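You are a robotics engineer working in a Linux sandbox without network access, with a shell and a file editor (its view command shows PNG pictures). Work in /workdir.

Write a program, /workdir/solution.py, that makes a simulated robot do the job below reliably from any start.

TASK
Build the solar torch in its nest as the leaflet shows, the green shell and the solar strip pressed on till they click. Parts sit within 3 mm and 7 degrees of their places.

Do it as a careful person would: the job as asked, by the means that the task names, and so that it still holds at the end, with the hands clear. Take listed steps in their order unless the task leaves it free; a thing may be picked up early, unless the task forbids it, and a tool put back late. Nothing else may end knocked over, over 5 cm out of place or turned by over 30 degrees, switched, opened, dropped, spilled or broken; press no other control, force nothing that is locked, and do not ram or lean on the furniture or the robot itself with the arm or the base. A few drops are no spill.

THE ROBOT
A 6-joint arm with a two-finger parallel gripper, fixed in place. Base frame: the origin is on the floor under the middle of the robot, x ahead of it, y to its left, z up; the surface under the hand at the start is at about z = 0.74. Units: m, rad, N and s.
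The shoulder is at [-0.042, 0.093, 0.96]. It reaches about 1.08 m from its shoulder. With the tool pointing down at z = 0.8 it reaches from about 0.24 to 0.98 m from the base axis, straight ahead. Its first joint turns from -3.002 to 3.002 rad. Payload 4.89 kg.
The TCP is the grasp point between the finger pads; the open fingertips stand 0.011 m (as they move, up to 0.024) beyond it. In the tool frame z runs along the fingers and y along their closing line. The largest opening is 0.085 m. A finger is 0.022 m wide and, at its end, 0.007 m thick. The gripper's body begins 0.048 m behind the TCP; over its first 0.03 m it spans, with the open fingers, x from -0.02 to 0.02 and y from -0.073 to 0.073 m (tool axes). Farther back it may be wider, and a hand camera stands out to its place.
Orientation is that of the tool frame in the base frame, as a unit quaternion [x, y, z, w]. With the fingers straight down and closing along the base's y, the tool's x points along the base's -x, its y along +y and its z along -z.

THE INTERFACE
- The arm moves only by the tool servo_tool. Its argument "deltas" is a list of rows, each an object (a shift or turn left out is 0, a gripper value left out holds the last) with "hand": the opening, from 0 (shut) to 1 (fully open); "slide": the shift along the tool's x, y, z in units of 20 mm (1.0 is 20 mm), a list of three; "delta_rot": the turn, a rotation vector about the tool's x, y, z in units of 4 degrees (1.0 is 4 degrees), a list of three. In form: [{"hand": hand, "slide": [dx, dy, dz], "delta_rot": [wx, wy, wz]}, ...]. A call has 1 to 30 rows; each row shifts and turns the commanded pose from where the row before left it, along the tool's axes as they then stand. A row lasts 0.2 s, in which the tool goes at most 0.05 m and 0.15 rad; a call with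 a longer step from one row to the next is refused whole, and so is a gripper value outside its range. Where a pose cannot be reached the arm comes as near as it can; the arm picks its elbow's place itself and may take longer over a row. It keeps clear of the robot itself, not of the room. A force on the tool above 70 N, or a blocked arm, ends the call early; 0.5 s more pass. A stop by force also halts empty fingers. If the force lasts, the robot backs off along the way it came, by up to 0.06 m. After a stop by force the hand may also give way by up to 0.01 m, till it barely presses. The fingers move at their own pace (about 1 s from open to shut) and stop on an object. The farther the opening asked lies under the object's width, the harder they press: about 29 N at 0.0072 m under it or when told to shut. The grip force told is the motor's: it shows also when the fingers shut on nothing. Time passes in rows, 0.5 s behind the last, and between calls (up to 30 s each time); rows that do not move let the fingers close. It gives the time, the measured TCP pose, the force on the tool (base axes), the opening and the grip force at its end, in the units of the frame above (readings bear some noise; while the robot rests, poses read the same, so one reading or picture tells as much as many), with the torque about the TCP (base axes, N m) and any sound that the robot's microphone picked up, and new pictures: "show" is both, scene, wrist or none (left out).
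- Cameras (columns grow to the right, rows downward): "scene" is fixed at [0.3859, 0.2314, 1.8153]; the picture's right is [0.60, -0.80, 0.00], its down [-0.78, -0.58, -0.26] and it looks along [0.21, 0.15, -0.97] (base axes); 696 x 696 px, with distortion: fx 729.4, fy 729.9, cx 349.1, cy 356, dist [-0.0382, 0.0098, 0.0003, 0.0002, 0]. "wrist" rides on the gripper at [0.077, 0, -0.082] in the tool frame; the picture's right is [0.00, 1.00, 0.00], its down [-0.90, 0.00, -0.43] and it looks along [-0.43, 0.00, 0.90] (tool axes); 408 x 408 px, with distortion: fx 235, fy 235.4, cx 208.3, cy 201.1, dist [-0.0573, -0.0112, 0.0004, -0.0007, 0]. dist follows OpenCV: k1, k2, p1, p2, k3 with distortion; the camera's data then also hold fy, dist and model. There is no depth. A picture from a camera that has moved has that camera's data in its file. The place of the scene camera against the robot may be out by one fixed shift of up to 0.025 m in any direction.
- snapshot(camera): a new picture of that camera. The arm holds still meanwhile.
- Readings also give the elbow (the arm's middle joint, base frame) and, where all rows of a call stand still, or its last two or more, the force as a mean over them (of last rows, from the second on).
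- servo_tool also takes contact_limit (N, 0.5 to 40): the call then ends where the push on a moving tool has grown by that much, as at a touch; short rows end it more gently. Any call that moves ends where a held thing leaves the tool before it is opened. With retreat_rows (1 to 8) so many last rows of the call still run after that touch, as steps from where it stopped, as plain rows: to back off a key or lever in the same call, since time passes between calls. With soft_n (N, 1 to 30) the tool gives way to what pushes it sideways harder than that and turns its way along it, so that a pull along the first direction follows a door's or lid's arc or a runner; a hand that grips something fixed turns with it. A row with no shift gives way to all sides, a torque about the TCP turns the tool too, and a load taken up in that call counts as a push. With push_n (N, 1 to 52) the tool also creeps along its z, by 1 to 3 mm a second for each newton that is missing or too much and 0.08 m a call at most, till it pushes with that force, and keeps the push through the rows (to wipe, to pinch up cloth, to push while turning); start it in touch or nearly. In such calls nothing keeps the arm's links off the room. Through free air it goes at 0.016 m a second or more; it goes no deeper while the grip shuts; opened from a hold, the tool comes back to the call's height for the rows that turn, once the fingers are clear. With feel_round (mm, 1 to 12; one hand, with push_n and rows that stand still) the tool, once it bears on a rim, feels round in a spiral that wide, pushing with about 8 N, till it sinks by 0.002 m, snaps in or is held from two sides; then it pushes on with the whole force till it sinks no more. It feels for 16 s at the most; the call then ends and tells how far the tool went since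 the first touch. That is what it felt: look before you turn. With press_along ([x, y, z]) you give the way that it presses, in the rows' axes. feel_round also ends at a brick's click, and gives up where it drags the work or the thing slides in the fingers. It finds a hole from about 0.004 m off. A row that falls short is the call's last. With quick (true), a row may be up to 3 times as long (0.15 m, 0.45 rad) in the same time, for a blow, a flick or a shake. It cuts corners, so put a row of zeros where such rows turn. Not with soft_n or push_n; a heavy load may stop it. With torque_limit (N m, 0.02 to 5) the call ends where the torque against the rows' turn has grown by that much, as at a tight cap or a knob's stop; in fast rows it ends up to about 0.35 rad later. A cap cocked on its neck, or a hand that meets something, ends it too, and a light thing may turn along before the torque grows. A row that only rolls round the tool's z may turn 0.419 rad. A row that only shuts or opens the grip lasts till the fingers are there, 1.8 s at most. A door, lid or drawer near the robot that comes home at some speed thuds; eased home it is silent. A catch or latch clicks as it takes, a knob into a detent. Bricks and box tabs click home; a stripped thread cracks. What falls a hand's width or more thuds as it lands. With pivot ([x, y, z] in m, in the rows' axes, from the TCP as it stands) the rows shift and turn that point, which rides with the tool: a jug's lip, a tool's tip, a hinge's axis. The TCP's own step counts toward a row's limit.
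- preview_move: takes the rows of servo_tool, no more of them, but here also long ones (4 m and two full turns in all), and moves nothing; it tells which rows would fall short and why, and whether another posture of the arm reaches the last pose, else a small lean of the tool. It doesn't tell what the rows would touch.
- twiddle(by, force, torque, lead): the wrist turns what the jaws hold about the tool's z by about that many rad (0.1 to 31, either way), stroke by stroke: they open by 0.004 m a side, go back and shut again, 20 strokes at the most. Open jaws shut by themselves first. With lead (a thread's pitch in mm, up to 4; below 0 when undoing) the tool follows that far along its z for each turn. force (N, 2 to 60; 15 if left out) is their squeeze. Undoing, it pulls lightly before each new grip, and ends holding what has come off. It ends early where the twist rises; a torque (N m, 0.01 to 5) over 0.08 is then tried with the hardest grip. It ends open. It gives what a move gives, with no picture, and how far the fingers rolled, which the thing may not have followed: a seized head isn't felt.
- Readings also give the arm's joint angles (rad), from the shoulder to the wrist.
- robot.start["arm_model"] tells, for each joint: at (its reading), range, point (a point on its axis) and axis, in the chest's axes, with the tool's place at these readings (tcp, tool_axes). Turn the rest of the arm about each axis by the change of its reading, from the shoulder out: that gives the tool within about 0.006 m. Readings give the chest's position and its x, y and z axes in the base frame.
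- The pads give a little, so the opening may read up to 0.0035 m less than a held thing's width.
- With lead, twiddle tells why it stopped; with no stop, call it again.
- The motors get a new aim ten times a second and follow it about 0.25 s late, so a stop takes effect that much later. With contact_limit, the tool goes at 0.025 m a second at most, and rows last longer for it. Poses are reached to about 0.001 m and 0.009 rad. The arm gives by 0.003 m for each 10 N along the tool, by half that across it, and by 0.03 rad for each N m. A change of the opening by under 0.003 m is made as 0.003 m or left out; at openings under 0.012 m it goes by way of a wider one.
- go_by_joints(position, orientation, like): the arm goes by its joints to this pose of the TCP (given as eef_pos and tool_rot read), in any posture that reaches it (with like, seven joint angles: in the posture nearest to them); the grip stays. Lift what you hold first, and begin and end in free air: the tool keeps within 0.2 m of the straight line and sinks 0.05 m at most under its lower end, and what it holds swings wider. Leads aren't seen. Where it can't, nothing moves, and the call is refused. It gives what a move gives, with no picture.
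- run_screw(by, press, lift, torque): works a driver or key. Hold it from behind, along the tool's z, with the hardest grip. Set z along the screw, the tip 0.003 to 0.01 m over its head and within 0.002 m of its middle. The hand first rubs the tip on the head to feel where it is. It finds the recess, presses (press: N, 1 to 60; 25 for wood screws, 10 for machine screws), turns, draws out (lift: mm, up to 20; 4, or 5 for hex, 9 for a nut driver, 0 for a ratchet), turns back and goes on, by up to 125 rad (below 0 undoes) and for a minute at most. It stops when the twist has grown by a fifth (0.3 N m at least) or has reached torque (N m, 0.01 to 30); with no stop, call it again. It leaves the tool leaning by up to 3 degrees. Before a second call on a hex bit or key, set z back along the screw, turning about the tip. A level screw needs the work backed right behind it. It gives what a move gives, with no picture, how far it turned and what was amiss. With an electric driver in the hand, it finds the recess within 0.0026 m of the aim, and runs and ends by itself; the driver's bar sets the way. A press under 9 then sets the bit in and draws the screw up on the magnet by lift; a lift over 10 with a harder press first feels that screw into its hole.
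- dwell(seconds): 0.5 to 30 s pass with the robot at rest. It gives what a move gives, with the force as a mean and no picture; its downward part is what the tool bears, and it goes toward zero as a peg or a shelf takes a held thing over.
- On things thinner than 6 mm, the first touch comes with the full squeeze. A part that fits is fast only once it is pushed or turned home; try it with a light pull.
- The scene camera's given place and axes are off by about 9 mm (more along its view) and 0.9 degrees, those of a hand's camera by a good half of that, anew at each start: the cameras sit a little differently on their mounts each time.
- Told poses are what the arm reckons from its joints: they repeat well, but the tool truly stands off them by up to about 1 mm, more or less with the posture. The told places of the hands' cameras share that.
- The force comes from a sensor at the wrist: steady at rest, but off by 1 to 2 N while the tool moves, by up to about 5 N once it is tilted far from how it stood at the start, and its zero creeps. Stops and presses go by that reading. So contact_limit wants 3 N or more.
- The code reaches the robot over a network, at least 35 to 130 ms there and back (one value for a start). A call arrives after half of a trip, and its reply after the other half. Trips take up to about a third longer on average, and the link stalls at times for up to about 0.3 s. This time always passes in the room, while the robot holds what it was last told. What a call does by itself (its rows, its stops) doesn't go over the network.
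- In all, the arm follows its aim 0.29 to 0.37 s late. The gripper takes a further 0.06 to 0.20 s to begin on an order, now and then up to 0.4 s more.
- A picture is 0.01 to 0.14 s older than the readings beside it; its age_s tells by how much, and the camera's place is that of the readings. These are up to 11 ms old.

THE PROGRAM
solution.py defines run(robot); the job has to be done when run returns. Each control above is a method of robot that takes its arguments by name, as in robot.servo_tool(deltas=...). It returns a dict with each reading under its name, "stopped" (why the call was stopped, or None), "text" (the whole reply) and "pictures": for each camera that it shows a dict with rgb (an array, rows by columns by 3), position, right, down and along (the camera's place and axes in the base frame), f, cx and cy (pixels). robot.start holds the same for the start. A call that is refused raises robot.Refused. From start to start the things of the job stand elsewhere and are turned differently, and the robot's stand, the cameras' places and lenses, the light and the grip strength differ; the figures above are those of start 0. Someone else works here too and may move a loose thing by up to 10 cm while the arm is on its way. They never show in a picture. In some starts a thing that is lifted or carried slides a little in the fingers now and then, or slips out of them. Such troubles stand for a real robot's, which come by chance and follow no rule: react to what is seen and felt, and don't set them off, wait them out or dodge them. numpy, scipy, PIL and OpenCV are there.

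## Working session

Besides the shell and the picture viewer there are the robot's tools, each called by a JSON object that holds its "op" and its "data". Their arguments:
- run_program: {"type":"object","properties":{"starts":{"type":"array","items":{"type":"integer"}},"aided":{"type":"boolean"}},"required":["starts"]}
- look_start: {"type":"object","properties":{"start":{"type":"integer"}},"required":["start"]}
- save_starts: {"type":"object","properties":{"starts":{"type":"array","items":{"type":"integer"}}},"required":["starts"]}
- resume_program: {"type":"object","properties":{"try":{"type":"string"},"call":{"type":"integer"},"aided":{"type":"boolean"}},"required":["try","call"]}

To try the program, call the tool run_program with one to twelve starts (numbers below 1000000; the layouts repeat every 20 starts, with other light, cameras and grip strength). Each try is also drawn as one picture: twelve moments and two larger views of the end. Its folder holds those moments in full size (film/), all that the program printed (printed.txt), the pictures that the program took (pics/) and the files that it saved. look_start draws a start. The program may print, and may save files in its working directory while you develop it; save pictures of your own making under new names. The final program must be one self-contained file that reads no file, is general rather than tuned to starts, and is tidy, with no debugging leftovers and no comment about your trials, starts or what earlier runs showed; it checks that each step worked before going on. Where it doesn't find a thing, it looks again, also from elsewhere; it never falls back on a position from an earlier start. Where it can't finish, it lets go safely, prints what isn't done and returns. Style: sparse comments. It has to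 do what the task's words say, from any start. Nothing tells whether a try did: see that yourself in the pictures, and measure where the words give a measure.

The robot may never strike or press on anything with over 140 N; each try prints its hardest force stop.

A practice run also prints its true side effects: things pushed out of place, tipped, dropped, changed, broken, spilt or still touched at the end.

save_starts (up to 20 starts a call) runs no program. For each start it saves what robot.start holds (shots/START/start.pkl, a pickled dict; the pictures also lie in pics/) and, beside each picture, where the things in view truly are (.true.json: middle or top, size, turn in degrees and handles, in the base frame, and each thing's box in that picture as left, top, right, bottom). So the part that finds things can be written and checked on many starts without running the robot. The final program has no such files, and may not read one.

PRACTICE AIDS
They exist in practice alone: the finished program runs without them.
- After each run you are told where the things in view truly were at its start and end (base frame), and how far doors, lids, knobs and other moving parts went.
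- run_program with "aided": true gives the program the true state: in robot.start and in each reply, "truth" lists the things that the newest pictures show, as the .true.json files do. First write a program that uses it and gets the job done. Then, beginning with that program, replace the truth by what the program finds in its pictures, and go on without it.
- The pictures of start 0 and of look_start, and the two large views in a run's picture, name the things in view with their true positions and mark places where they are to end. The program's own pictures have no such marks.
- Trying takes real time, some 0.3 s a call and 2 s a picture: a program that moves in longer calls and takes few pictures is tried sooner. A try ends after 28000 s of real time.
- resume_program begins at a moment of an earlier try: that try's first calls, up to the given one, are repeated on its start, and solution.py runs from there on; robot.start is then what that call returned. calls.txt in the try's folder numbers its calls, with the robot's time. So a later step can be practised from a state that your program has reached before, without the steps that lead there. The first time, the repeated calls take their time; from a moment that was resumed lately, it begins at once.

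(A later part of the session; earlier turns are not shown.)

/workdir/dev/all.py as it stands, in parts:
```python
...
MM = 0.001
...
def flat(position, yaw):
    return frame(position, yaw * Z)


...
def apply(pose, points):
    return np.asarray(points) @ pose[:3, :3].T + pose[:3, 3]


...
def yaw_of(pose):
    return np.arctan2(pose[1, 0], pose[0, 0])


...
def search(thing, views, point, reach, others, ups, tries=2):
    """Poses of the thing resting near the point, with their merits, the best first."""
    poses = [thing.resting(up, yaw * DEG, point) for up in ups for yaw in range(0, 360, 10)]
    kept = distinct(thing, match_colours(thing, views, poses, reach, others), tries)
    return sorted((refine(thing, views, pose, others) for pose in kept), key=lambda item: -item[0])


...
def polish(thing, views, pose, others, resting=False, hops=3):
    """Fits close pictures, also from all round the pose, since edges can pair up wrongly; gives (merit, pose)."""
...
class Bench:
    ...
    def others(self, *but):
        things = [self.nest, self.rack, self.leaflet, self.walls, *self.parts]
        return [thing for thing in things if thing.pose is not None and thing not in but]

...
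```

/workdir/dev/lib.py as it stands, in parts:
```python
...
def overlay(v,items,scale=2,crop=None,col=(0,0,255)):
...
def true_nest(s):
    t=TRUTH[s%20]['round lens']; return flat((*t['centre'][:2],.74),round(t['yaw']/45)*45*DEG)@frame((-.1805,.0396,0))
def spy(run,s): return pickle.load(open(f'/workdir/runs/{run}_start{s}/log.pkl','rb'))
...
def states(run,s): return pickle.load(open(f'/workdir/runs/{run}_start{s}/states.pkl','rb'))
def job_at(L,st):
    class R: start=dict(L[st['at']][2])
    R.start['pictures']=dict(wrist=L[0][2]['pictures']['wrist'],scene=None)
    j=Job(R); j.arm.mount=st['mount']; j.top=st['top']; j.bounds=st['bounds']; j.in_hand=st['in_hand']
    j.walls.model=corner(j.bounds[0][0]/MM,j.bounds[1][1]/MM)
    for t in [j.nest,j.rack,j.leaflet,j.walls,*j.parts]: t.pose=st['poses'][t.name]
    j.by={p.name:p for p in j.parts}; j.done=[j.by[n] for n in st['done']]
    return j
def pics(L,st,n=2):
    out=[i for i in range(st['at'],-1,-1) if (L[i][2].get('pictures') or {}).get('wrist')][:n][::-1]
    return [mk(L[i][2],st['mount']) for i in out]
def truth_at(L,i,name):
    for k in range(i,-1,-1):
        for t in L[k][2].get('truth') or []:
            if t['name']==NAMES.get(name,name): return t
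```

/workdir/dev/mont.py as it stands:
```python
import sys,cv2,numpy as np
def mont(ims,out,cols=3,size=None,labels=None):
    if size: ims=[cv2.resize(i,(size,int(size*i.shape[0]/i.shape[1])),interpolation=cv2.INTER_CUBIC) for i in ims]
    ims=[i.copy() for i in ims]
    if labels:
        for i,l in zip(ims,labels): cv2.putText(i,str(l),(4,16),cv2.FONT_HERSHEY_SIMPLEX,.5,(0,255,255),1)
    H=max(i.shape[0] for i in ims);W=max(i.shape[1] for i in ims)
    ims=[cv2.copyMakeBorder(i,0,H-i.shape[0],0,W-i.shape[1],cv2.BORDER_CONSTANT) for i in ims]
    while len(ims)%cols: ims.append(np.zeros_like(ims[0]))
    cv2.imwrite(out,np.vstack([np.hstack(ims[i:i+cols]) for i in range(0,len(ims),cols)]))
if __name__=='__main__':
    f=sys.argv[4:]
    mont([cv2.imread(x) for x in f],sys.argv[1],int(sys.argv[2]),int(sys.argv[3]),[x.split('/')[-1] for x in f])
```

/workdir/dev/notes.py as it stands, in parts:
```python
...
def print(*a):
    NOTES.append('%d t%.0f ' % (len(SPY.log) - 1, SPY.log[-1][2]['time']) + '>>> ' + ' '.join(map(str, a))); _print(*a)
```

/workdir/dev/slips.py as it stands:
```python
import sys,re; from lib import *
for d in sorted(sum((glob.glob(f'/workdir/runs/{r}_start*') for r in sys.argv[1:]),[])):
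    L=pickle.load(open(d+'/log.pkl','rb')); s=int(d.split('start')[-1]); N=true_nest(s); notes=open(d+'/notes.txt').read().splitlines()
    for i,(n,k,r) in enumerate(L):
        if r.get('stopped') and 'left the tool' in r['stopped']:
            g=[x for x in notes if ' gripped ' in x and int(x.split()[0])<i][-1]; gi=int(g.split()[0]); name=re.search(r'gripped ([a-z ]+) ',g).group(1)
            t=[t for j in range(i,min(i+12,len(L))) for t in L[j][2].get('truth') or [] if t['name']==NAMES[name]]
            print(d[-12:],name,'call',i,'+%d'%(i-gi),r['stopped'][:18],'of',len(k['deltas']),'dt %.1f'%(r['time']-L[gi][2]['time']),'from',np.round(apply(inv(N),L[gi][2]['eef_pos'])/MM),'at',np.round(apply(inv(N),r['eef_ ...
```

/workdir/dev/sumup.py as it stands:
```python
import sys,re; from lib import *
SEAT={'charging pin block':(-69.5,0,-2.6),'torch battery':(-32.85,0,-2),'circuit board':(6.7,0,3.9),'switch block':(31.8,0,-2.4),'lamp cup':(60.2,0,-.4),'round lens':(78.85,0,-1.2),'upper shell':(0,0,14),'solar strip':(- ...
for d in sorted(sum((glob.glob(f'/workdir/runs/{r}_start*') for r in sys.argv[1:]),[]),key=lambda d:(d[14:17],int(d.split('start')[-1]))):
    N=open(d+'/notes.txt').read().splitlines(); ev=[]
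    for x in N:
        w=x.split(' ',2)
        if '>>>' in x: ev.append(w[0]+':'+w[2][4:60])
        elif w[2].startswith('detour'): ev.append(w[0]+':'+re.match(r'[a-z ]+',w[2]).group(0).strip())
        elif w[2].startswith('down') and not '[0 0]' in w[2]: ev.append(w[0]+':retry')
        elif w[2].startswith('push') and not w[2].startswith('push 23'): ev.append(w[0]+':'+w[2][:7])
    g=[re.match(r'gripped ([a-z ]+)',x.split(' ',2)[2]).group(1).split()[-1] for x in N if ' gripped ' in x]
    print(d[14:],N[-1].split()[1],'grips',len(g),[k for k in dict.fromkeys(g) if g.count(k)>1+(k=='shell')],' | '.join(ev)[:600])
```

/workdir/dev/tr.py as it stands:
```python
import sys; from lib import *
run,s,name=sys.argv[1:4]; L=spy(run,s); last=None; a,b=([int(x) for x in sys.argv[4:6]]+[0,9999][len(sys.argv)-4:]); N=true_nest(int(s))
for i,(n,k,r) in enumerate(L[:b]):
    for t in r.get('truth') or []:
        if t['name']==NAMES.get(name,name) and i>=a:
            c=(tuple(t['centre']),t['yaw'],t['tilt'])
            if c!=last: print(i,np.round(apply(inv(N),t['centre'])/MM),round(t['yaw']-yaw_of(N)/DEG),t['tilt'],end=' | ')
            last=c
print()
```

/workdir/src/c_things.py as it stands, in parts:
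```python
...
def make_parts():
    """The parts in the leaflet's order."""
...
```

{"op": "run_program", "data": {"starts": [20,21,22,23,24,26,27,28,30,32,37,38], "aided": true}}

```text
start 20: the program ran to its end; ended at 493 s after 172 calls; force stops 0; side effects: none; picture: runs/017_start20/film.png
truly, at the start (base frame, m): lower shell middle [0.568, 0.514, 0.75], turned -34.0 degrees; charging pin block middle [0.792, 0.212, 0.751], turned 149.0 degrees; torch battery middle [0.726, 0.336, 0.751], turned 118.0 degrees; circuit board middle [0.721, 0.454, 0.747], turned 61.0 degrees; switch block middle [0.661, 0.409, 0.75], turned -132.0 degrees; lamp cup middle [0.743, 0.173, 0.771], turned -135.0 degrees; round lens middle [0.699, 0.218, 0.771], turned -45.0 degrees; upper shell middle [0.506, 0.736, 0.754], turned 87.0 degrees; solar strip middle [0.818, 0.103, 0.76], turned -45.0 degrees
truly, at the end (base frame, m): lower shell middle [0.601, 0.374, 0.767], turned -45.0 degrees; round lens middle [0.656, 0.318, 0.779], turned 46.0 degrees; upper shell middle [0.6, 0.373, 0.794], turned -45.0 degrees; solar strip middle [0.592, 0.381, 0.798], turned -45.0 degrees; leaflet middle [0.867, 0.519, 0.873], turned -44.0 degrees
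switch: it has been moved
switch: it is not where it was
The torch is built.

start 21: the program ran to its end; ended at 449 s after 169 calls; force stops 0; side effects: none; picture: runs/017_start21/film.png
truly, at the start (base frame, m): lower shell middle [0.534, 0.526, 0.75], turned -58.0 degrees; charging pin block middle [0.756, 0.413, 0.751], turned -110.0 degrees; torch battery middle [0.724, 0.119, 0.751], turned 115.0 degrees; circuit board middle [0.827, 0.283, 0.747], turned -18.0 degrees; switch block middle [0.603, 0.304, 0.75], turned 65.0 degrees; lamp cup middle [0.814, 0.173, 0.771], turned -135.0 degrees; round lens middle [0.769, 0.218, 0.771], turned -45.0 degrees; upper shell middle [0.485, 0.351, 0.754], turned -63.0 degrees; solar strip middle [0.882, 0.105, 0.76], turned -45.0 degrees
truly, at the end (base frame, m): upper shell middle [0.671, 0.373, 0.794], turned -45.0 degrees; solar strip middle [0.663, 0.382, 0.798], turned -45.0 degrees; leaflet middle [0.871, 0.576, 0.873], turned -44.0 degrees
The torch is built.

start 22: the program ran to its end; ended at 510 s after 177 calls; force stops 0; side effects: none; picture: runs/017_start22/film.png
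truly, at the start (base frame, m): lower shell middle [0.792, 0.124, 0.75], turned -97.0 degrees; charging pin block middle [0.981, -0.454, 0.751], turned 26.0 degrees; torch battery middle [0.591, -0.171, 0.751], turned 116.0 degrees; circuit board middle [0.691, -0.362, 0.747], turned 46.0 degrees; switch block middle [0.595, 0.229, 0.75], turned -175.0 degrees; lamp cup middle [0.748, -0.353, 0.771], turned 180.0 degrees; round lens middle [0.748, -0.29, 0.771], turned -90.0 degrees; upper shell middle [0.905, 0.048, 0.754], turned -100.0 degrees; solar strip middle [0.748, -0.45, 0.76], turned -90.0 degrees
truly, at the end (base frame, m): lower shell middle [0.787, -0.11, 0.767], turned -90.0 degrees; upper shell middle [0.789, -0.11, 0.794], turned -90.0 degrees; solar strip middle [0.789, -0.098, 0.798], turned -90.0 degrees; leaflet middle [1.07, -0.119, 0.873], turned -88.0 degrees
The torch is built.

start 23: the program ran to its end; ended at 450 s after 166 calls; force stops 0; side effects: none; picture: runs/017_start23/film.png
truly, at the start (base frame, m): lower shell middle [0.474, 0.016, 0.75], turned -110.0 degrees; charging pin block middle [0.462, -0.249, 0.751], turned -111.0 degrees; torch battery middle [0.688, -0.457, 0.751], turned 161.0 degrees; circuit board middle [0.51, -0.269, 0.747], turned -7.0 degrees; switch block middle [0.747, 0.033, 0.75], turned -23.0 degrees; lamp cup middle [0.548, -0.503, 0.771], turned 180.0 degrees; round lens middle [0.548, -0.44, 0.771], turned -90.0 degrees; upper shell middle [0.637, 0.004, 0.754], turned -59.0 degrees; solar strip middle [0.549, -0.595, 0.76], turned -83.0 degrees; leaflet middle [0.87, -0.275, 0.873], turned -86.0 degrees
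truly, at the end (base frame, m): upper shell middle [0.588, -0.26, 0.794], turned -90.0 degrees; solar strip middle [0.588, -0.248, 0.798], turned -90.0 degrees; leaflet middle [0.87, -0.275, 0.873], turned -86.0 degrees
The torch is built.

start 24: the program ran to its end; ended at 610 s after 224 calls; force stops 0; side effects: none; picture: runs/017_start24/film.png
truly, at the start (base frame, m): lower shell middle [0.419, 0.311, 0.75], turned -70.0 degrees; charging pin block middle [0.837, 0.241, 0.751], turned 138.0 degrees; torch battery middle [0.719, 0.371, 0.751], turned 109.0 degrees; circuit board middle [0.861, 0.166, 0.747], turned 73.0 degrees; switch block middle [0.604, 0.218, 0.75], turned -23.0 degrees; lamp cup middle [0.849, 0.067, 0.771], turned -135.0 degrees; round lens middle [0.805, 0.112, 0.771], turned -45.0 degrees; upper shell middle [0.541, 0.531, 0.754], turned -61.0 degrees; solar strip middle [0.918, -0.001, 0.76], turned -45.0 degrees
truly, at the end (base frame, m): lower shell middle [0.706, 0.268, 0.767], turned -45.0 degrees; upper shell middle [0.705, 0.267, 0.794], turned -45.0 degrees; solar strip middle [0.697, 0.275, 0.798], turned -45.0 degrees; leaflet middle [0.974, 0.385, 0.873], turned -42.0 degrees
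switch: it is not where it was
lens: stopped in row 4: the held thing left the tool; the commanded pose is now the measured one
The torch is built.

start 26: the program ran to its end; ended at 664 s after 252 calls; force stops 0; side effects: none; picture: runs/017_start26/film.png
truly, at the start (base frame, m): lower shell middle [0.493, 0.413, 0.75], turned -26.0 degrees; charging pin block middle [0.931, 0.147, 0.751], turned 132.0 degrees; torch battery middle [0.678, -0.078, 0.751], turned 45.0 degrees; circuit board middle [1.036, 0.073, 0.747], turned -54.0 degrees; switch block middle [0.533, 0.224, 0.75], turned 136.0 degrees; lamp cup middle [0.814, 0.032, 0.771], turned -135.0 degrees; round lens middle [0.769, 0.077, 0.771], turned -45.0 degrees; upper shell middle [0.787, 0.24, 0.754], turned 140.0 degrees; solar strip middle [0.885, -0.04, 0.76], turned -44.0 degrees
truly, at the end (base frame, m): lower shell middle [0.672, 0.233, 0.767], turned -45.0 degrees; upper shell middle [0.671, 0.232, 0.794], turned -45.0 degrees; solar strip middle [0.662, 0.24, 0.798], turned -45.0 degrees; leaflet middle [0.865, 0.436, 0.873], turned -46.0 degrees
circuit board: it left the fingers
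circuit board: it left the fingers
circuit board: it left the fingers
switch: it does not go in
The torch is built.

start 27: the program ran to its end; ended at 483 s after 171 calls; force stops 0; side effects: none; picture: runs/017_start27/film.png
truly, at the start (base frame, m): lower shell middle [0.105, 0.532, 0.75], turned -19.0 degrees; charging pin block middle [0.498, 0.431, 0.751], turned 134.0 degrees; torch battery middle [0.538, 0.7, 0.751], turned 104.0 degrees; circuit board middle [0.432, 0.72, 0.747], turned -179.0 degrees; switch block middle [0.157, 0.649, 0.75], turned 139.0 degrees; lamp cup middle [0.503, 0.548, 0.771], turned -90.0 degrees; round lens middle [0.44, 0.548, 0.771], turned 0.0 degrees; upper shell middle [-0.101, 0.62, 0.754], turned -87.0 degrees; solar strip middle [0.6, 0.548, 0.76], turned 0.0 degrees
truly, at the end (base frame, m): lower shell middle [0.26, 0.587, 0.767], turned 0.0 degrees; round lens middle [0.338, 0.587, 0.779], turned -79.0 degrees; upper shell middle [0.26, 0.588, 0.794], turned 0.0 degrees; solar strip middle [0.249, 0.589, 0.798], turned 0.0 degrees; leaflet middle [0.236, 0.885, 0.873], turned 0.0 degrees
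circuit board: it is not where it was
The torch is built.

start 28: the program ran to its end; ended at 552 s after 205 calls; force stops 0; side effects: none; picture: runs/017_start28/film.png
truly, at the start (base frame, m): lower shell middle [0.453, 0.362, 0.75], turned -69.0 degrees; charging pin block middle [0.649, 0.409, 0.751], turned -91.0 degrees; torch battery middle [0.996, 0.231, 0.751], turned 6.0 degrees; circuit board middle [0.943, -0.056, 0.747], turned 124.0 degrees; switch block middle [0.727, 0.168, 0.75], turned 10.0 degrees; lamp cup middle [0.779, 0.067, 0.771], turned -135.0 degrees; round lens middle [0.734, 0.112, 0.771], turned -45.0 degrees; upper shell middle [0.52, 0.478, 0.754], turned -36.0 degrees; solar strip middle [0.847, -0.001, 0.76], turned -45.0 degrees
truly, at the end (base frame, m): lower shell middle [0.636, 0.268, 0.767], turned -45.0 degrees; upper shell middle [0.635, 0.267, 0.794], turned -45.0 degrees; solar strip middle [0.627, 0.275, 0.798], turned -45.0 degrees; leaflet middle [0.846, 0.46, 0.873], turned -47.0 degrees
The torch is built.

start 30: the program ran to its end; ended at 453 s after 167 calls; force stops 0; side effects: none; picture: runs/017_start30/film.png
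truly, at the start (base frame, m): lower shell middle [0.515, 0.247, 0.75], turned -33.0 degrees; charging pin block middle [0.917, 0.084, 0.751], turned -47.0 degrees; torch battery middle [0.823, 0.122, 0.751], turned 160.0 degrees; circuit board middle [0.77, 0.24, 0.747], turned -28.0 degrees; switch block middle [0.631, 0.12, 0.75], turned 63.0 degrees; lamp cup middle [0.814, 0.032, 0.771], turned -135.0 degrees; round lens middle [0.769, 0.077, 0.771], turned -45.0 degrees; upper shell middle [0.649, 0.381, 0.754], turned 127.0 degrees; solar strip middle [0.879, -0.034, 0.76], turned -42.0 degrees
truly, at the end (base frame, m): lower shell middle [0.67, 0.231, 0.767], turned -45.0 degrees; round lens middle [0.725, 0.176, 0.779], turned -43.0 degrees; upper shell middle [0.67, 0.231, 0.794], turned -45.0 degrees; solar strip middle [0.662, 0.239, 0.798], turned -45.0 degrees; leaflet middle [0.845, 0.469, 0.873], turned -47.0 degrees
The torch is built.

start 32: the program ran to its end; ended at 522 s after 198 calls; force stops 0; side effects: none; picture: runs/017_start32/film.png
truly, at the start (base frame, m): lower shell middle [0.35, 0.441, 0.75], turned -16.0 degrees; charging pin block middle [0.726, -0.058, 0.751], turned -40.0 degrees; torch battery middle [0.56, 0.167, 0.751], turned -38.0 degrees; circuit board middle [0.898, -0.025, 0.747], turned -80.0 degrees; switch block middle [0.65, 0.385, 0.75], turned 18.0 degrees; lamp cup middle [0.743, 0.103, 0.771], turned -135.0 degrees; round lens middle [0.699, 0.147, 0.771], turned -45.0 degrees; upper shell middle [0.446, 0.606, 0.754], turned -119.0 degrees; solar strip middle [0.812, 0.034, 0.76], turned -45.0 degrees
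truly, at the end (base frame, m): lower shell middle [0.6, 0.304, 0.767], turned -45.0 degrees; round lens middle [0.655, 0.249, 0.779], turned -36.0 degrees; upper shell middle [0.6, 0.303, 0.794], turned -45.0 degrees; solar strip middle [0.592, 0.312, 0.798], turned -45.0 degrees; leaflet middle [0.823, 0.476, 0.873], turned -46.0 degrees
lens: stopped in row 2: the held thing left the tool; the commanded pose is now the measured one
The torch is built.

start 37: the program ran to its end; ended at 469 s after 164 calls; force stops 0; side effects: none; picture: runs/017_start37/film.png
truly, at the start (base frame, m): lower shell middle [0.412, 0.371, 0.75], turned -51.0 degrees; charging pin block middle [0.723, 0.318, 0.751], turned 110.0 degrees; torch battery middle [0.465, 0.229, 0.751], turned -21.0 degrees; circuit board middle [0.868, 0.188, 0.747], turned 175.0 degrees; switch block middle [0.571, 0.445, 0.75], turned -72.0 degrees; lamp cup middle [0.743, 0.103, 0.771], turned -135.0 degrees; round lens middle [0.699, 0.147, 0.771], turned -45.0 degrees; upper shell middle [0.482, 0.506, 0.754], turned 63.0 degrees; solar strip middle [0.812, 0.034, 0.76], turned -45.0 degrees
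truly, at the end (base frame, m): lower shell middle [0.599, 0.302, 0.767], turned -45.0 degrees; upper shell middle [0.6, 0.303, 0.794], turned -45.0 degrees; solar strip middle [0.592, 0.311, 0.798], turned -45.0 degrees; leaflet middle [0.812, 0.49, 0.873], turned -46.0 degrees
The torch is built.

start 38: the program ran to its end; ended at 475 s after 167 calls; force stops 0; side effects: none; picture: runs/017_start38/film.png
truly, at the start (base frame, m): lower shell middle [0.13, 0.457, 0.75], turned -4.0 degrees; charging pin block middle [0.529, 0.387, 0.751], turned 129.0 degrees; torch battery middle [0.275, 0.452, 0.751], turned 36.0 degrees; circuit board middle [0.547, 0.613, 0.747], turned 141.0 degrees; switch block middle [0.132, 0.563, 0.75], turned -30.0 degrees; lamp cup middle [0.553, 0.548, 0.771], turned -90.0 degrees; round lens middle [0.49, 0.548, 0.771], turned 0.0 degrees; upper shell middle [-0.006, 0.63, 0.754], turned -76.0 degrees; solar strip middle [0.65, 0.548, 0.76], turned 0.0 degrees
truly, at the end (base frame, m): lower shell middle [0.31, 0.587, 0.767], turned 0.0 degrees; upper shell middle [0.31, 0.588, 0.794], turned 0.0 degrees; solar strip middle [0.298, 0.589, 0.798], turned 0.0 degrees; leaflet middle [0.413, 0.765, 0.873], turned -1.0 degrees
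The torch is built.
```

```bash
cd /workdir; python3 dev/sumup.py 017 | cut -c1-330; python3 dev/slips.py 017; cat > dev/final.py <<'EOF'
import sys; from lib import *
for d in sorted(sum((glob.glob(f'/workdir/runs/{r}_start*') for r in sys.argv[1:]),[])):
    run,s=d[14:17],d.split('start')[-1]; L=spy(run,s); R=flat(Z,yaw_of(true_nest(int(s))))[:3,:3]; row=[]; P=make_parts()
    for p in P[1:]:
        for i in range(len(L)-1,-1,-1):
            T={t['name']:t for t in L[i][2].get('truth') or []}
            if NAMES[p.name] in T: break
        t=T[NAMES[p.name]]; sh=truth_at(L,i,'lower shell'); rel=(np.array(t['centre'])-sh['centre'])@R/MM+P[0].model.middle/MM+(0,0,1.2)-np.array(p.seat)-p.model.middle/MM
        tilt=abs((t['tilt']+45)%90-45); row.append('%s %.0f%s'%(p.name.split()[-1][:3],np.linalg.norm(rel),'/%d'%tilt if tilt>3 else ''))
    print(d[14:],' '.join(row))
EOF
python3 dev/final.py 017
```

```text
017_start20 t493 grips 9 [] 75:switch: it has been moved | 79:switch: it is not where it was | 172:The torch is built.
017_start21 t449 grips 9 [] 84:retry | 87:retry | 169:The torch is built.
017_start22 t510 grips 10 ['block'] 28:detour pin block | 177:The torch is built.
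017_start23 t450 grips 9 [] 166:The torch is built.
017_start24 t610 grips 11 ['lens'] 40:retry | 43:retry | 46:retry | 49:retry | 86:switch: it is not where it was | 107:retry | 110:retry | 138:lens: stopped in row 4: the held thing left the tool; th | 143:detour lens | 154:retry | 157:retry | 224:The torch is built.
017_start26 t664 grips 14 ['board', 'switch'] 59:detour circuit board | 63:circuit board: it left the fingers | 68:detour circuit board | 73:circuit board: it left the fingers | 78:detour circuit board | 83:circuit board: it left the fingers | 88:detour circuit board | 128:retry | 131:retry | 134:retry | 137:retry | 140:retry | 
017_start27 t483 grips 9 [] 61:circuit board: it is not where it was | 171:The torch is built.
017_start28 t552 grips 12 ['battery', 'switch'] 43:detour battery | 87:detour switch | 100:detour switch | 205:The torch is built.
017_start30 t453 grips 9 [] 167:The torch is built.
017_start32 t522 grips 10 ['lens'] 42:retry | 45:retry | 78:retry | 81:retry | 84:retry | 87:retry | 90:retry | 132:lens: stopped in row 2: the held thing left the tool; th | 198:The torch is built.
017_start37 t469 grips 9 [] 164:The torch is built.
017_start38 t475 grips 9 [] 167:The torch is built.
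/017_start24 lens call 138 +2 stopped in row 4:  of 10 dt 2.4 from [180. -40.  70.] at [165. -35. 145.] -> (array([182., -40.,  52.]), 89)
/017_start32 lens call 132 +1 stopped in row 2:  of 2 dt 1.2 from [181. -40.  69.] at [181. -40.  94.] -> (array([ 79.,   1., 105.]), 90)
017_start20 blo 1 bat 1 boa 2 swi 1 cup 1 len 1 she 1 str 2
017_start21 blo 1 bat 0 boa 1 swi 1 cup 1 len 1 she 0 str 2
017_start22 blo 1 bat 1 boa 2 swi 1 cup 1 len 1 she 2 str 3
017_start23 blo 1 bat 1 boa 1 swi 1 cup 1 len 2 she 1 str 2
017_start24 blo 1 bat 1 boa 1 swi 1 cup 1 len 1 she 1 str 2
017_start26 blo 2 bat 1 boa 2 swi 2 cup 2 len 2 she 1 str 3
017_start27 blo 1 bat 1 boa 1 swi 1 cup 0 len 1 she 1 str 3
017_start28 blo 2 bat 1 boa 2 swi 1 cup 1 len 1 she 1 str 2
017_start30 blo 1 bat 0 boa 1 swi 1 cup 1 len 1 she 0 str 2
017_start32 blo 1 bat 0 boa 1 swi 1 cup 2/7 len 1 she 1 str 2
017_start37 blo 1 bat 1 boa 2 swi 1 cup 1 len 1 she 1 str 2
017_start38 blo 1 bat 1 boa 2 swi 1 cup 2 len 1 she 1 str 3
```

```bash
cd /workdir; show(){ awk -v a=$2 -v b=$3 '$1>=a && $1<=b' runs/017_start$1/notes.txt | grep -E "$4" | cut -d' ' -f1,3- | cut -c1-130; }; echo 24; show 24 28 55 "truth|down|gripped|torch|off seat"; echo 32; show 32 68 130 "truth|down|gripped|torch|off seat"; python3 dev/tr.py 017 32 "lamp cup" 90
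```

```text
24
28 truth pin block err [0.253 0.278 -0.74] yaw -0 tilt 0/0
28 off seat pin block [179.88 73.39 -30.64] [-0.42 -4.55 -176.90]
32 gripped pin block 25.90 [-0.04 -0.00 0.284] 40.00
35 truth pin block err [-0.75 -0.42 -0.25] yaw -0 tilt 3/3
37 down pin block [0 0] 9.53 3.39 [0.063 -0.42 -9.52] True
38 truth pin block err [-0.83 -0.35 -0.18] yaw -0 tilt 3/3
40 down pin block [1 0] 9.91 3.37 [-0.36 -0.65 -9.89] True
41 truth pin block err [-1.00 -0.40 -0.98] yaw 0 tilt 3/3
43 down pin block [-1 0] 10.89 3.35 [0.339 -0.97 -10.86] True
44 truth pin block err [-0.58 0.243 -0.79] yaw -0 tilt 3/3
46 down pin block [0 1] 10.87 3.33 [-0.13 0.035 -10.89] True
47 truth pin block err [-0.50 -0.21 -0.58] yaw 0 tilt 3/3
49 down pin block [0 -1] 3.58 3.33 [-0.22 -0.34 -3.56] False
54 torch [0.85 0.85 0.527 0.437] [0.479 -0.78 0.195] [2.63 -0. 0.016]
54 truth pin block err [-0.57 -0.11 -0.40] yaw -0 tilt 2/3
54 off seat pin block [0.51 -0.00 0.00] [-0.32 -0.38 -0.13]
32
71 gripped circuit board 9.90 [0.033 0.00 0.01] 24.00
73 truth circuit board err [0.241 -0.44 5.55] yaw -0 tilt 3/3
75 down circuit board [0 0] 5.78 -0.47 [-0.03 0.081 -5.78] True
76 truth circuit board err [0.4 -0.63 5.31] yaw -1 tilt 3/3
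78 down circuit board [1 0] 6.13 -0.22 [0.084 0.59 -6.11] True
79 truth circuit board err [-0.07 -0.08 5.89] yaw -1 tilt 3/2
81 down circuit board [-1 0] 5.72 -0.33 [-0.11 0.133 -5.72] True
82 truth circuit board err [0.608 -0.07 -0.15] yaw -0 tilt 3/3
84 down circuit board [0 1] 6.07 -2.50 [-0.44 0.348 -6.06] True
85 truth circuit board err [0.685 -0.48 -0.90] yaw -1 tilt 3/2
87 down circuit board [0 -1] 5.43 -2.50 [0.251 0.047 -5.43] True
88 truth circuit board err [0.494 -0.47 0.229] yaw -0 tilt 5/2
90 down circuit board [1 1] 1.26 -2.50 [0.101 0.197 -1.25] True
95 torch [0.527 0.553 0.81 0.81] [0.342 1.07 -0.11] [2.37 0. -0.04]
95 truth circuit board err [-0.29 -0.23 -0.77] yaw 0 tilt 3/3
95 off seat circuit board [0.421 0.311 0.00] [0.265 0.514 -0.34]
97 truth switch err [0.488 -0.71 -0.10] yaw 1 tilt 0/0
97 off seat switch [-54.33 91.75 -30.40] [-2.10 1.26 63.77]
101 gripped switch 11.60 [0.151 0.00 0.256] 26.00
103 truth switch err [0.675 0.132 0.346] yaw -0 tilt 2/2
105 down switch [0 0] 0.31 0.90 [0.091 0.184 -0.30] False
110 torch [0.508 0.511 0.772 0.78] [0.428 1.18 0.135] [2.40 0.033 -0.03]
110 truth switch err [-0.2 0.055 -0.32] yaw 0 tilt 4/3
110 off seat switch [-0.63 0.294 -0.20] [1.11 1.57 0.154]
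112 truth lamp cup err [0.58 -0.52 -0.93] yaw 90 tilt 1/90
112 off seat lamp cup [182.51 -40.77 -7.29] [-0. 0.79 0.15]
116 gripped lamp cup 40.80 [-0.09 0.00 0.033] 59.00
118 truth lamp cup err [0.58 -0.43 -0.67] yaw -65 tilt 2/89
120 down lamp cup [0 0] 1.89 1.97 [-1.57 0.377 -1.88] False
125 torch [0.478 0.484 0.718 0.725] [0.266 1.11 0.014] [2.07 -0.04 0.183]
125 truth lamp cup err [-0.36 -0.56 0.28] yaw -31 tilt 4/85
125 off seat lamp cup [-0.85 -0.23 0.444] [-0. -3.35 -0.27]
127 truth lens err [-0.16 -0.19 -1.34] yaw -0 tilt 0/90
127 off seat lens [100.99 -41.24 -7.19] [-0. -0.01 -0.07]
90 [243. -40.  31.] -90 90 | 116 [243. -40.  31.] -124 90 | 117 [243. -40.  55.] -124 90 | 118 [60.  1. 64.] 65 89 | 119 [60.  1. 54.] 80 90 | 120 [62.  1. 42.] 79 90 | 121 [60.  1. 40.] 31 85 | 147 [58.  1. 43.] 13 75 | 148 [59. -0. 41.] 22 83 | 163 [60.  1. 41.] 17 83 | 164 [59. -0. 41.] 18 83 | 171 [60.  1. 41.] 19 83 | 172 [59.  1. 41.] 8 83 | 173 [60.  1. 41.] 22 83 | 186 [60.  1. 41.] 21 83 | 194 [59.  1. 41.] 22 83 | 195 [59.  1. 41.] 8 83 | 196 [59.  1. 41.] 12 83 | 
```

```bash
cd /workdir; show(){ awk -v a=$2 -v b=$3 '$1>=a && $1<=b' runs/017_start$1/notes.txt | grep -E "$4" | cut -d' ' -f1,3- | cut -c1-130; }; echo 26; show 26 57 95 "truth|detour|gripped|>>>"; python3 dev/tr.py 017 26 "circuit board" 55 100; show 26 112 152 "truth|down|gripped|torch"; echo 28; show 28 85 118 "truth|down|gripped|detour|locate"; python3 dev/tr.py 017 28 "switch" 80 120
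```

```text
26
57 truth battery err [-0.06 0.21 0.572] yaw 0 tilt 2/1
59 truth circuit board err [0.138 -0.21 -0.16] yaw -179 tilt 0/0
59 detour circuit board [0.396 0.305 -0.87] 0.016 [0.00 0.00 1.00]
63 gripped circuit board 26.60 [0.785 -0.00 0.284] 29.60
63 >>> circuit board: it left the fingers
68 truth circuit board err [0.237 -0.77 -0.17] yaw 180 tilt 0/0
68 detour circuit board [0.4 0.3 -0.87] 0.016 [0.00 0.00 1.00]
73 gripped circuit board 26.30 [0.463 0.00 0.082] 29.60
73 >>> circuit board: it left the fingers
78 truth circuit board err [0.342 -1.25 -0.13] yaw -180 tilt 0/0
78 detour circuit board [0.431 0.254 -0.87] 0.016 [0.00 0.00 1.00]
83 gripped circuit board 26.60 [0.577 0.00 -0.03] 29.60
83 >>> circuit board: it left the fingers
88 truth circuit board err [-0.03 0.559 -0.14] yaw -0 tilt 0/0
88 detour circuit board [0.223 0.131 -0.97] 0.016 [0.00 0.00 1.00]
93 gripped circuit board 15.90 [1.12 0.00 0.097] 29.60
95 truth circuit board err [-0.02 0.172 -0.60] yaw 0 tilt 0/1
55 [372. 146.   7.] -9 0 | 65 [371. 146.  36.] -9 0 | 66 [371. 146.  56.] -9 0 | 67 [371. 135.   7.] -8 0 | 73 [371. 136.   7.] -9 0 | 75 [371. 136.  36.] -9 0 | 76 [371. 136.  56.] -9 0 | 77 [368. 125.   7.] -15 0 | 83 [369. 126.   7.] -14 0 | 85 [369. 126.  36.] -14 0 | 86 [369. 126.  56.] -14 0 | 87 [364. 108.   7.] -15 0 | 93 [365. 108.   7.] -15 0 | 94 [365. 108.  31.] -15 0 | 95 [   2. -139.   31.] -15 1 | 96 [   2. -139.   21.] -15 0 | 97 [   2. -139.    7.] -15 0 | 
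115 torch [0.55 0.499 0.83 0.83] [0.161 0.649 -0.05] [2.42 -0. -0.23]
115 truth circuit board err [-0.04 0.391 -0.13] yaw -0 tilt 2/3
117 truth switch err [1.65 -2.01 2.26] yaw 4 tilt 19/0
121 gripped switch 12.90 [0.445 -0.00 -0.32] 26.00
123 truth switch err [-2.67 1.67 2.25] yaw 179 tilt 3/16
125 down switch [0 0] 10.25 0.384 [0.305 -1.07 -10.22] True
126 truth switch err [-3.17 1.44 2.14] yaw 179 tilt 2/17
128 down switch [1 0] 12.45 0.384 [0.139 -0.88 -12.43] True
129 truth switch err [-2.82 2.10 1.45] yaw 179 tilt 3/15
131 down switch [-1 0] 10.25 0.384 [-0.44 -0.42 -10.24] True
132 truth switch err [-3.26 1.75 1.44] yaw 179 tilt 3/15
134 down switch [0 1] 9.85 0.384 [0.303 -0.17 -9.85] True
135 truth switch err [-2.65 1.40 2.04] yaw 179 tilt 2/15
137 down switch [0 -1] 9.95 0.384 [-0.04 -0.87 -9.92] True
138 truth switch err [-2.92 1.02 2.24] yaw 179 tilt 3/15
140 down switch [1 1] 9.85 0.384 [-0.50 -0.10 -9.86] True
141 truth switch err [-2.75 1.85 2.14] yaw 179 tilt 2/15
143 down switch [-1 -1] 10.25 0.384 [0.196 -0.10 -10.26] True
144 truth switch err [-2.67 1.48 2.14] yaw 179 tilt 3/15
146 down switch [1 -1] 12.35 0.384 [-0.07 -0.84 -12.33] True
147 truth switch err [-2.68 1.17 2.24] yaw 179 tilt 3/15
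149 down switch [-1 1] 10.05 0.384 [0.755 -0.18 -10.05] True
28
85 locate circuit board [[0.681 0.44] [0.685 0.441] [0.686 0.441]]
85 truth circuit board err [-0.12 0.186 0.119] yaw 0 tilt 3/3
87 locate switch [[0.421 0.518] [0.322 0.53] [0.255 0.581] [0.461 0.543] [0.324 0.507] [0.322 0.571] [0.335 0.536]]
87 truth switch err [-0.35 -2.58 1.26] yaw -179 tilt 27/0
87 detour switch [0.153 0.03 -0.99] 0.014 [0.00 0.00 1.00]
91 gripped switch 14.00 [-0.10 0.00 0.219] 23.00
93 truth switch err [0.006 -2.84 0.424] yaw -179 tilt 4/25
95 down switch [0 0] 1.58 -2.50 [1.04 -0.09 -1.22] True
100 locate switch [[0.478 0.646] [0.385 0.664] [0.253 0.462]]
100 truth switch err [-0.30 -0.18 -0.29] yaw 179 tilt 90/90
100 detour switch [0.337 -0.62 -0.70] 0.014 [0.00 0.00 1.00]
104 gripped switch 14.00 [0.038 -0.00 -0.81] 28.00
106 truth switch err [0.119 0.043 0.291] yaw 180 tilt 0/0
108 down switch [0 0] 2.20 -2.50 [-1.30 -0.04 -1.81] True
113 locate switch [[0.533 0.53] [0.376 0.491] [0.515 0.527]]
113 truth switch err [0.25 -0.66 0.787] yaw 180 tilt 0/0
117 gripped switch 11.50 [0.54 0.00 0.149] 26.00
80 [136.  -5.  10.] 55 0 | 91 [136.  -5.  10.] 56 7 | 92 [136.  -5.  35.] 56 7 | 93 [   3. -141.   34.] 74 25 | 94 [   3. -139.   23.] 74 29 | 95 [   3. -141.   11.] 74 29 | 96 [  -1. -140.    6.] 74 90 | 104 [  -1. -139.    6.] 73 90 | 105 [   0. -139.   31.] 73 90 | 106 [   1. -140.   34.] 30 0 | 107 [   0. -139.   24.] 30 0 | 108 [   1. -140.   12.] 30 0 | 109 [   1. -140.   10.] 31 0 | 117 [   0. -139.   10.] 31 0 | 118 [   0. -139.   35.] 31 0 | 119 [33.  1. 60.] 0 2 | 
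```

```bash
cd /workdir; cat > /tmp/a.py <<'EOF'
import sys; sys.path.insert(0,'/workdir/dev')
import lib; from lib import *
ims=[]
for spec,name in (('017/26','switch'),('017/28','switch'),('016/14','switch'),('011/4','battery')):
    run,s=spec.split('/'); L=spy(run,s)
    st=[x for x in states(run,s) if x['part']==name and x['tag']=='inspect'][0]
    j=job_at(L,st); p=j.by[name]; vs=pics(L,st); oth=j.others(p)
    P=search(p,vs,p.foot,.05,oth,p.ups,5)[0][1]; m,P,q,sh=polish(p,vs,P,oth,True); t=truth_at(L,st['at'],name); print(spec,q,sh,(apply(P,p.model.middle)-t['centre'])/MM,t['size'])
    k=22 if name=='switch' else 44
    for v in vs:
        ims.append(overlay(v,[],440//(2*k),(apply(P,p.model.middle),k))); ims.append(overlay(v,[(p.model,P)],440//(2*k),(apply(P,p.model.middle),k)))
cv2.imwrite('/tmp/o.png',np.vstack([np.hstack(ims[i:i+4]) for i in range(0,16,4)]))
EOF
python3 /tmp/a.py
```

```text
017/26 0.4337853777225803 0.4718188395012574 [0.74 0.77 1.16] [0.014, 0.012, 0.02]
017/28 0.4192118602388446 0.5182905615816674 [-0.38  0.15  0.74] [0.014, 0.012, 0.02]
016/14 0.5026714034215851 0.5240455636579291 [0.83 0.64 0.76] [0.014, 0.012, 0.02]
011/4 0.50372454664466 0.6087422485113703 [ 0.69 -0.82 -0.74] [0.045, 0.026, 0.022]
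```

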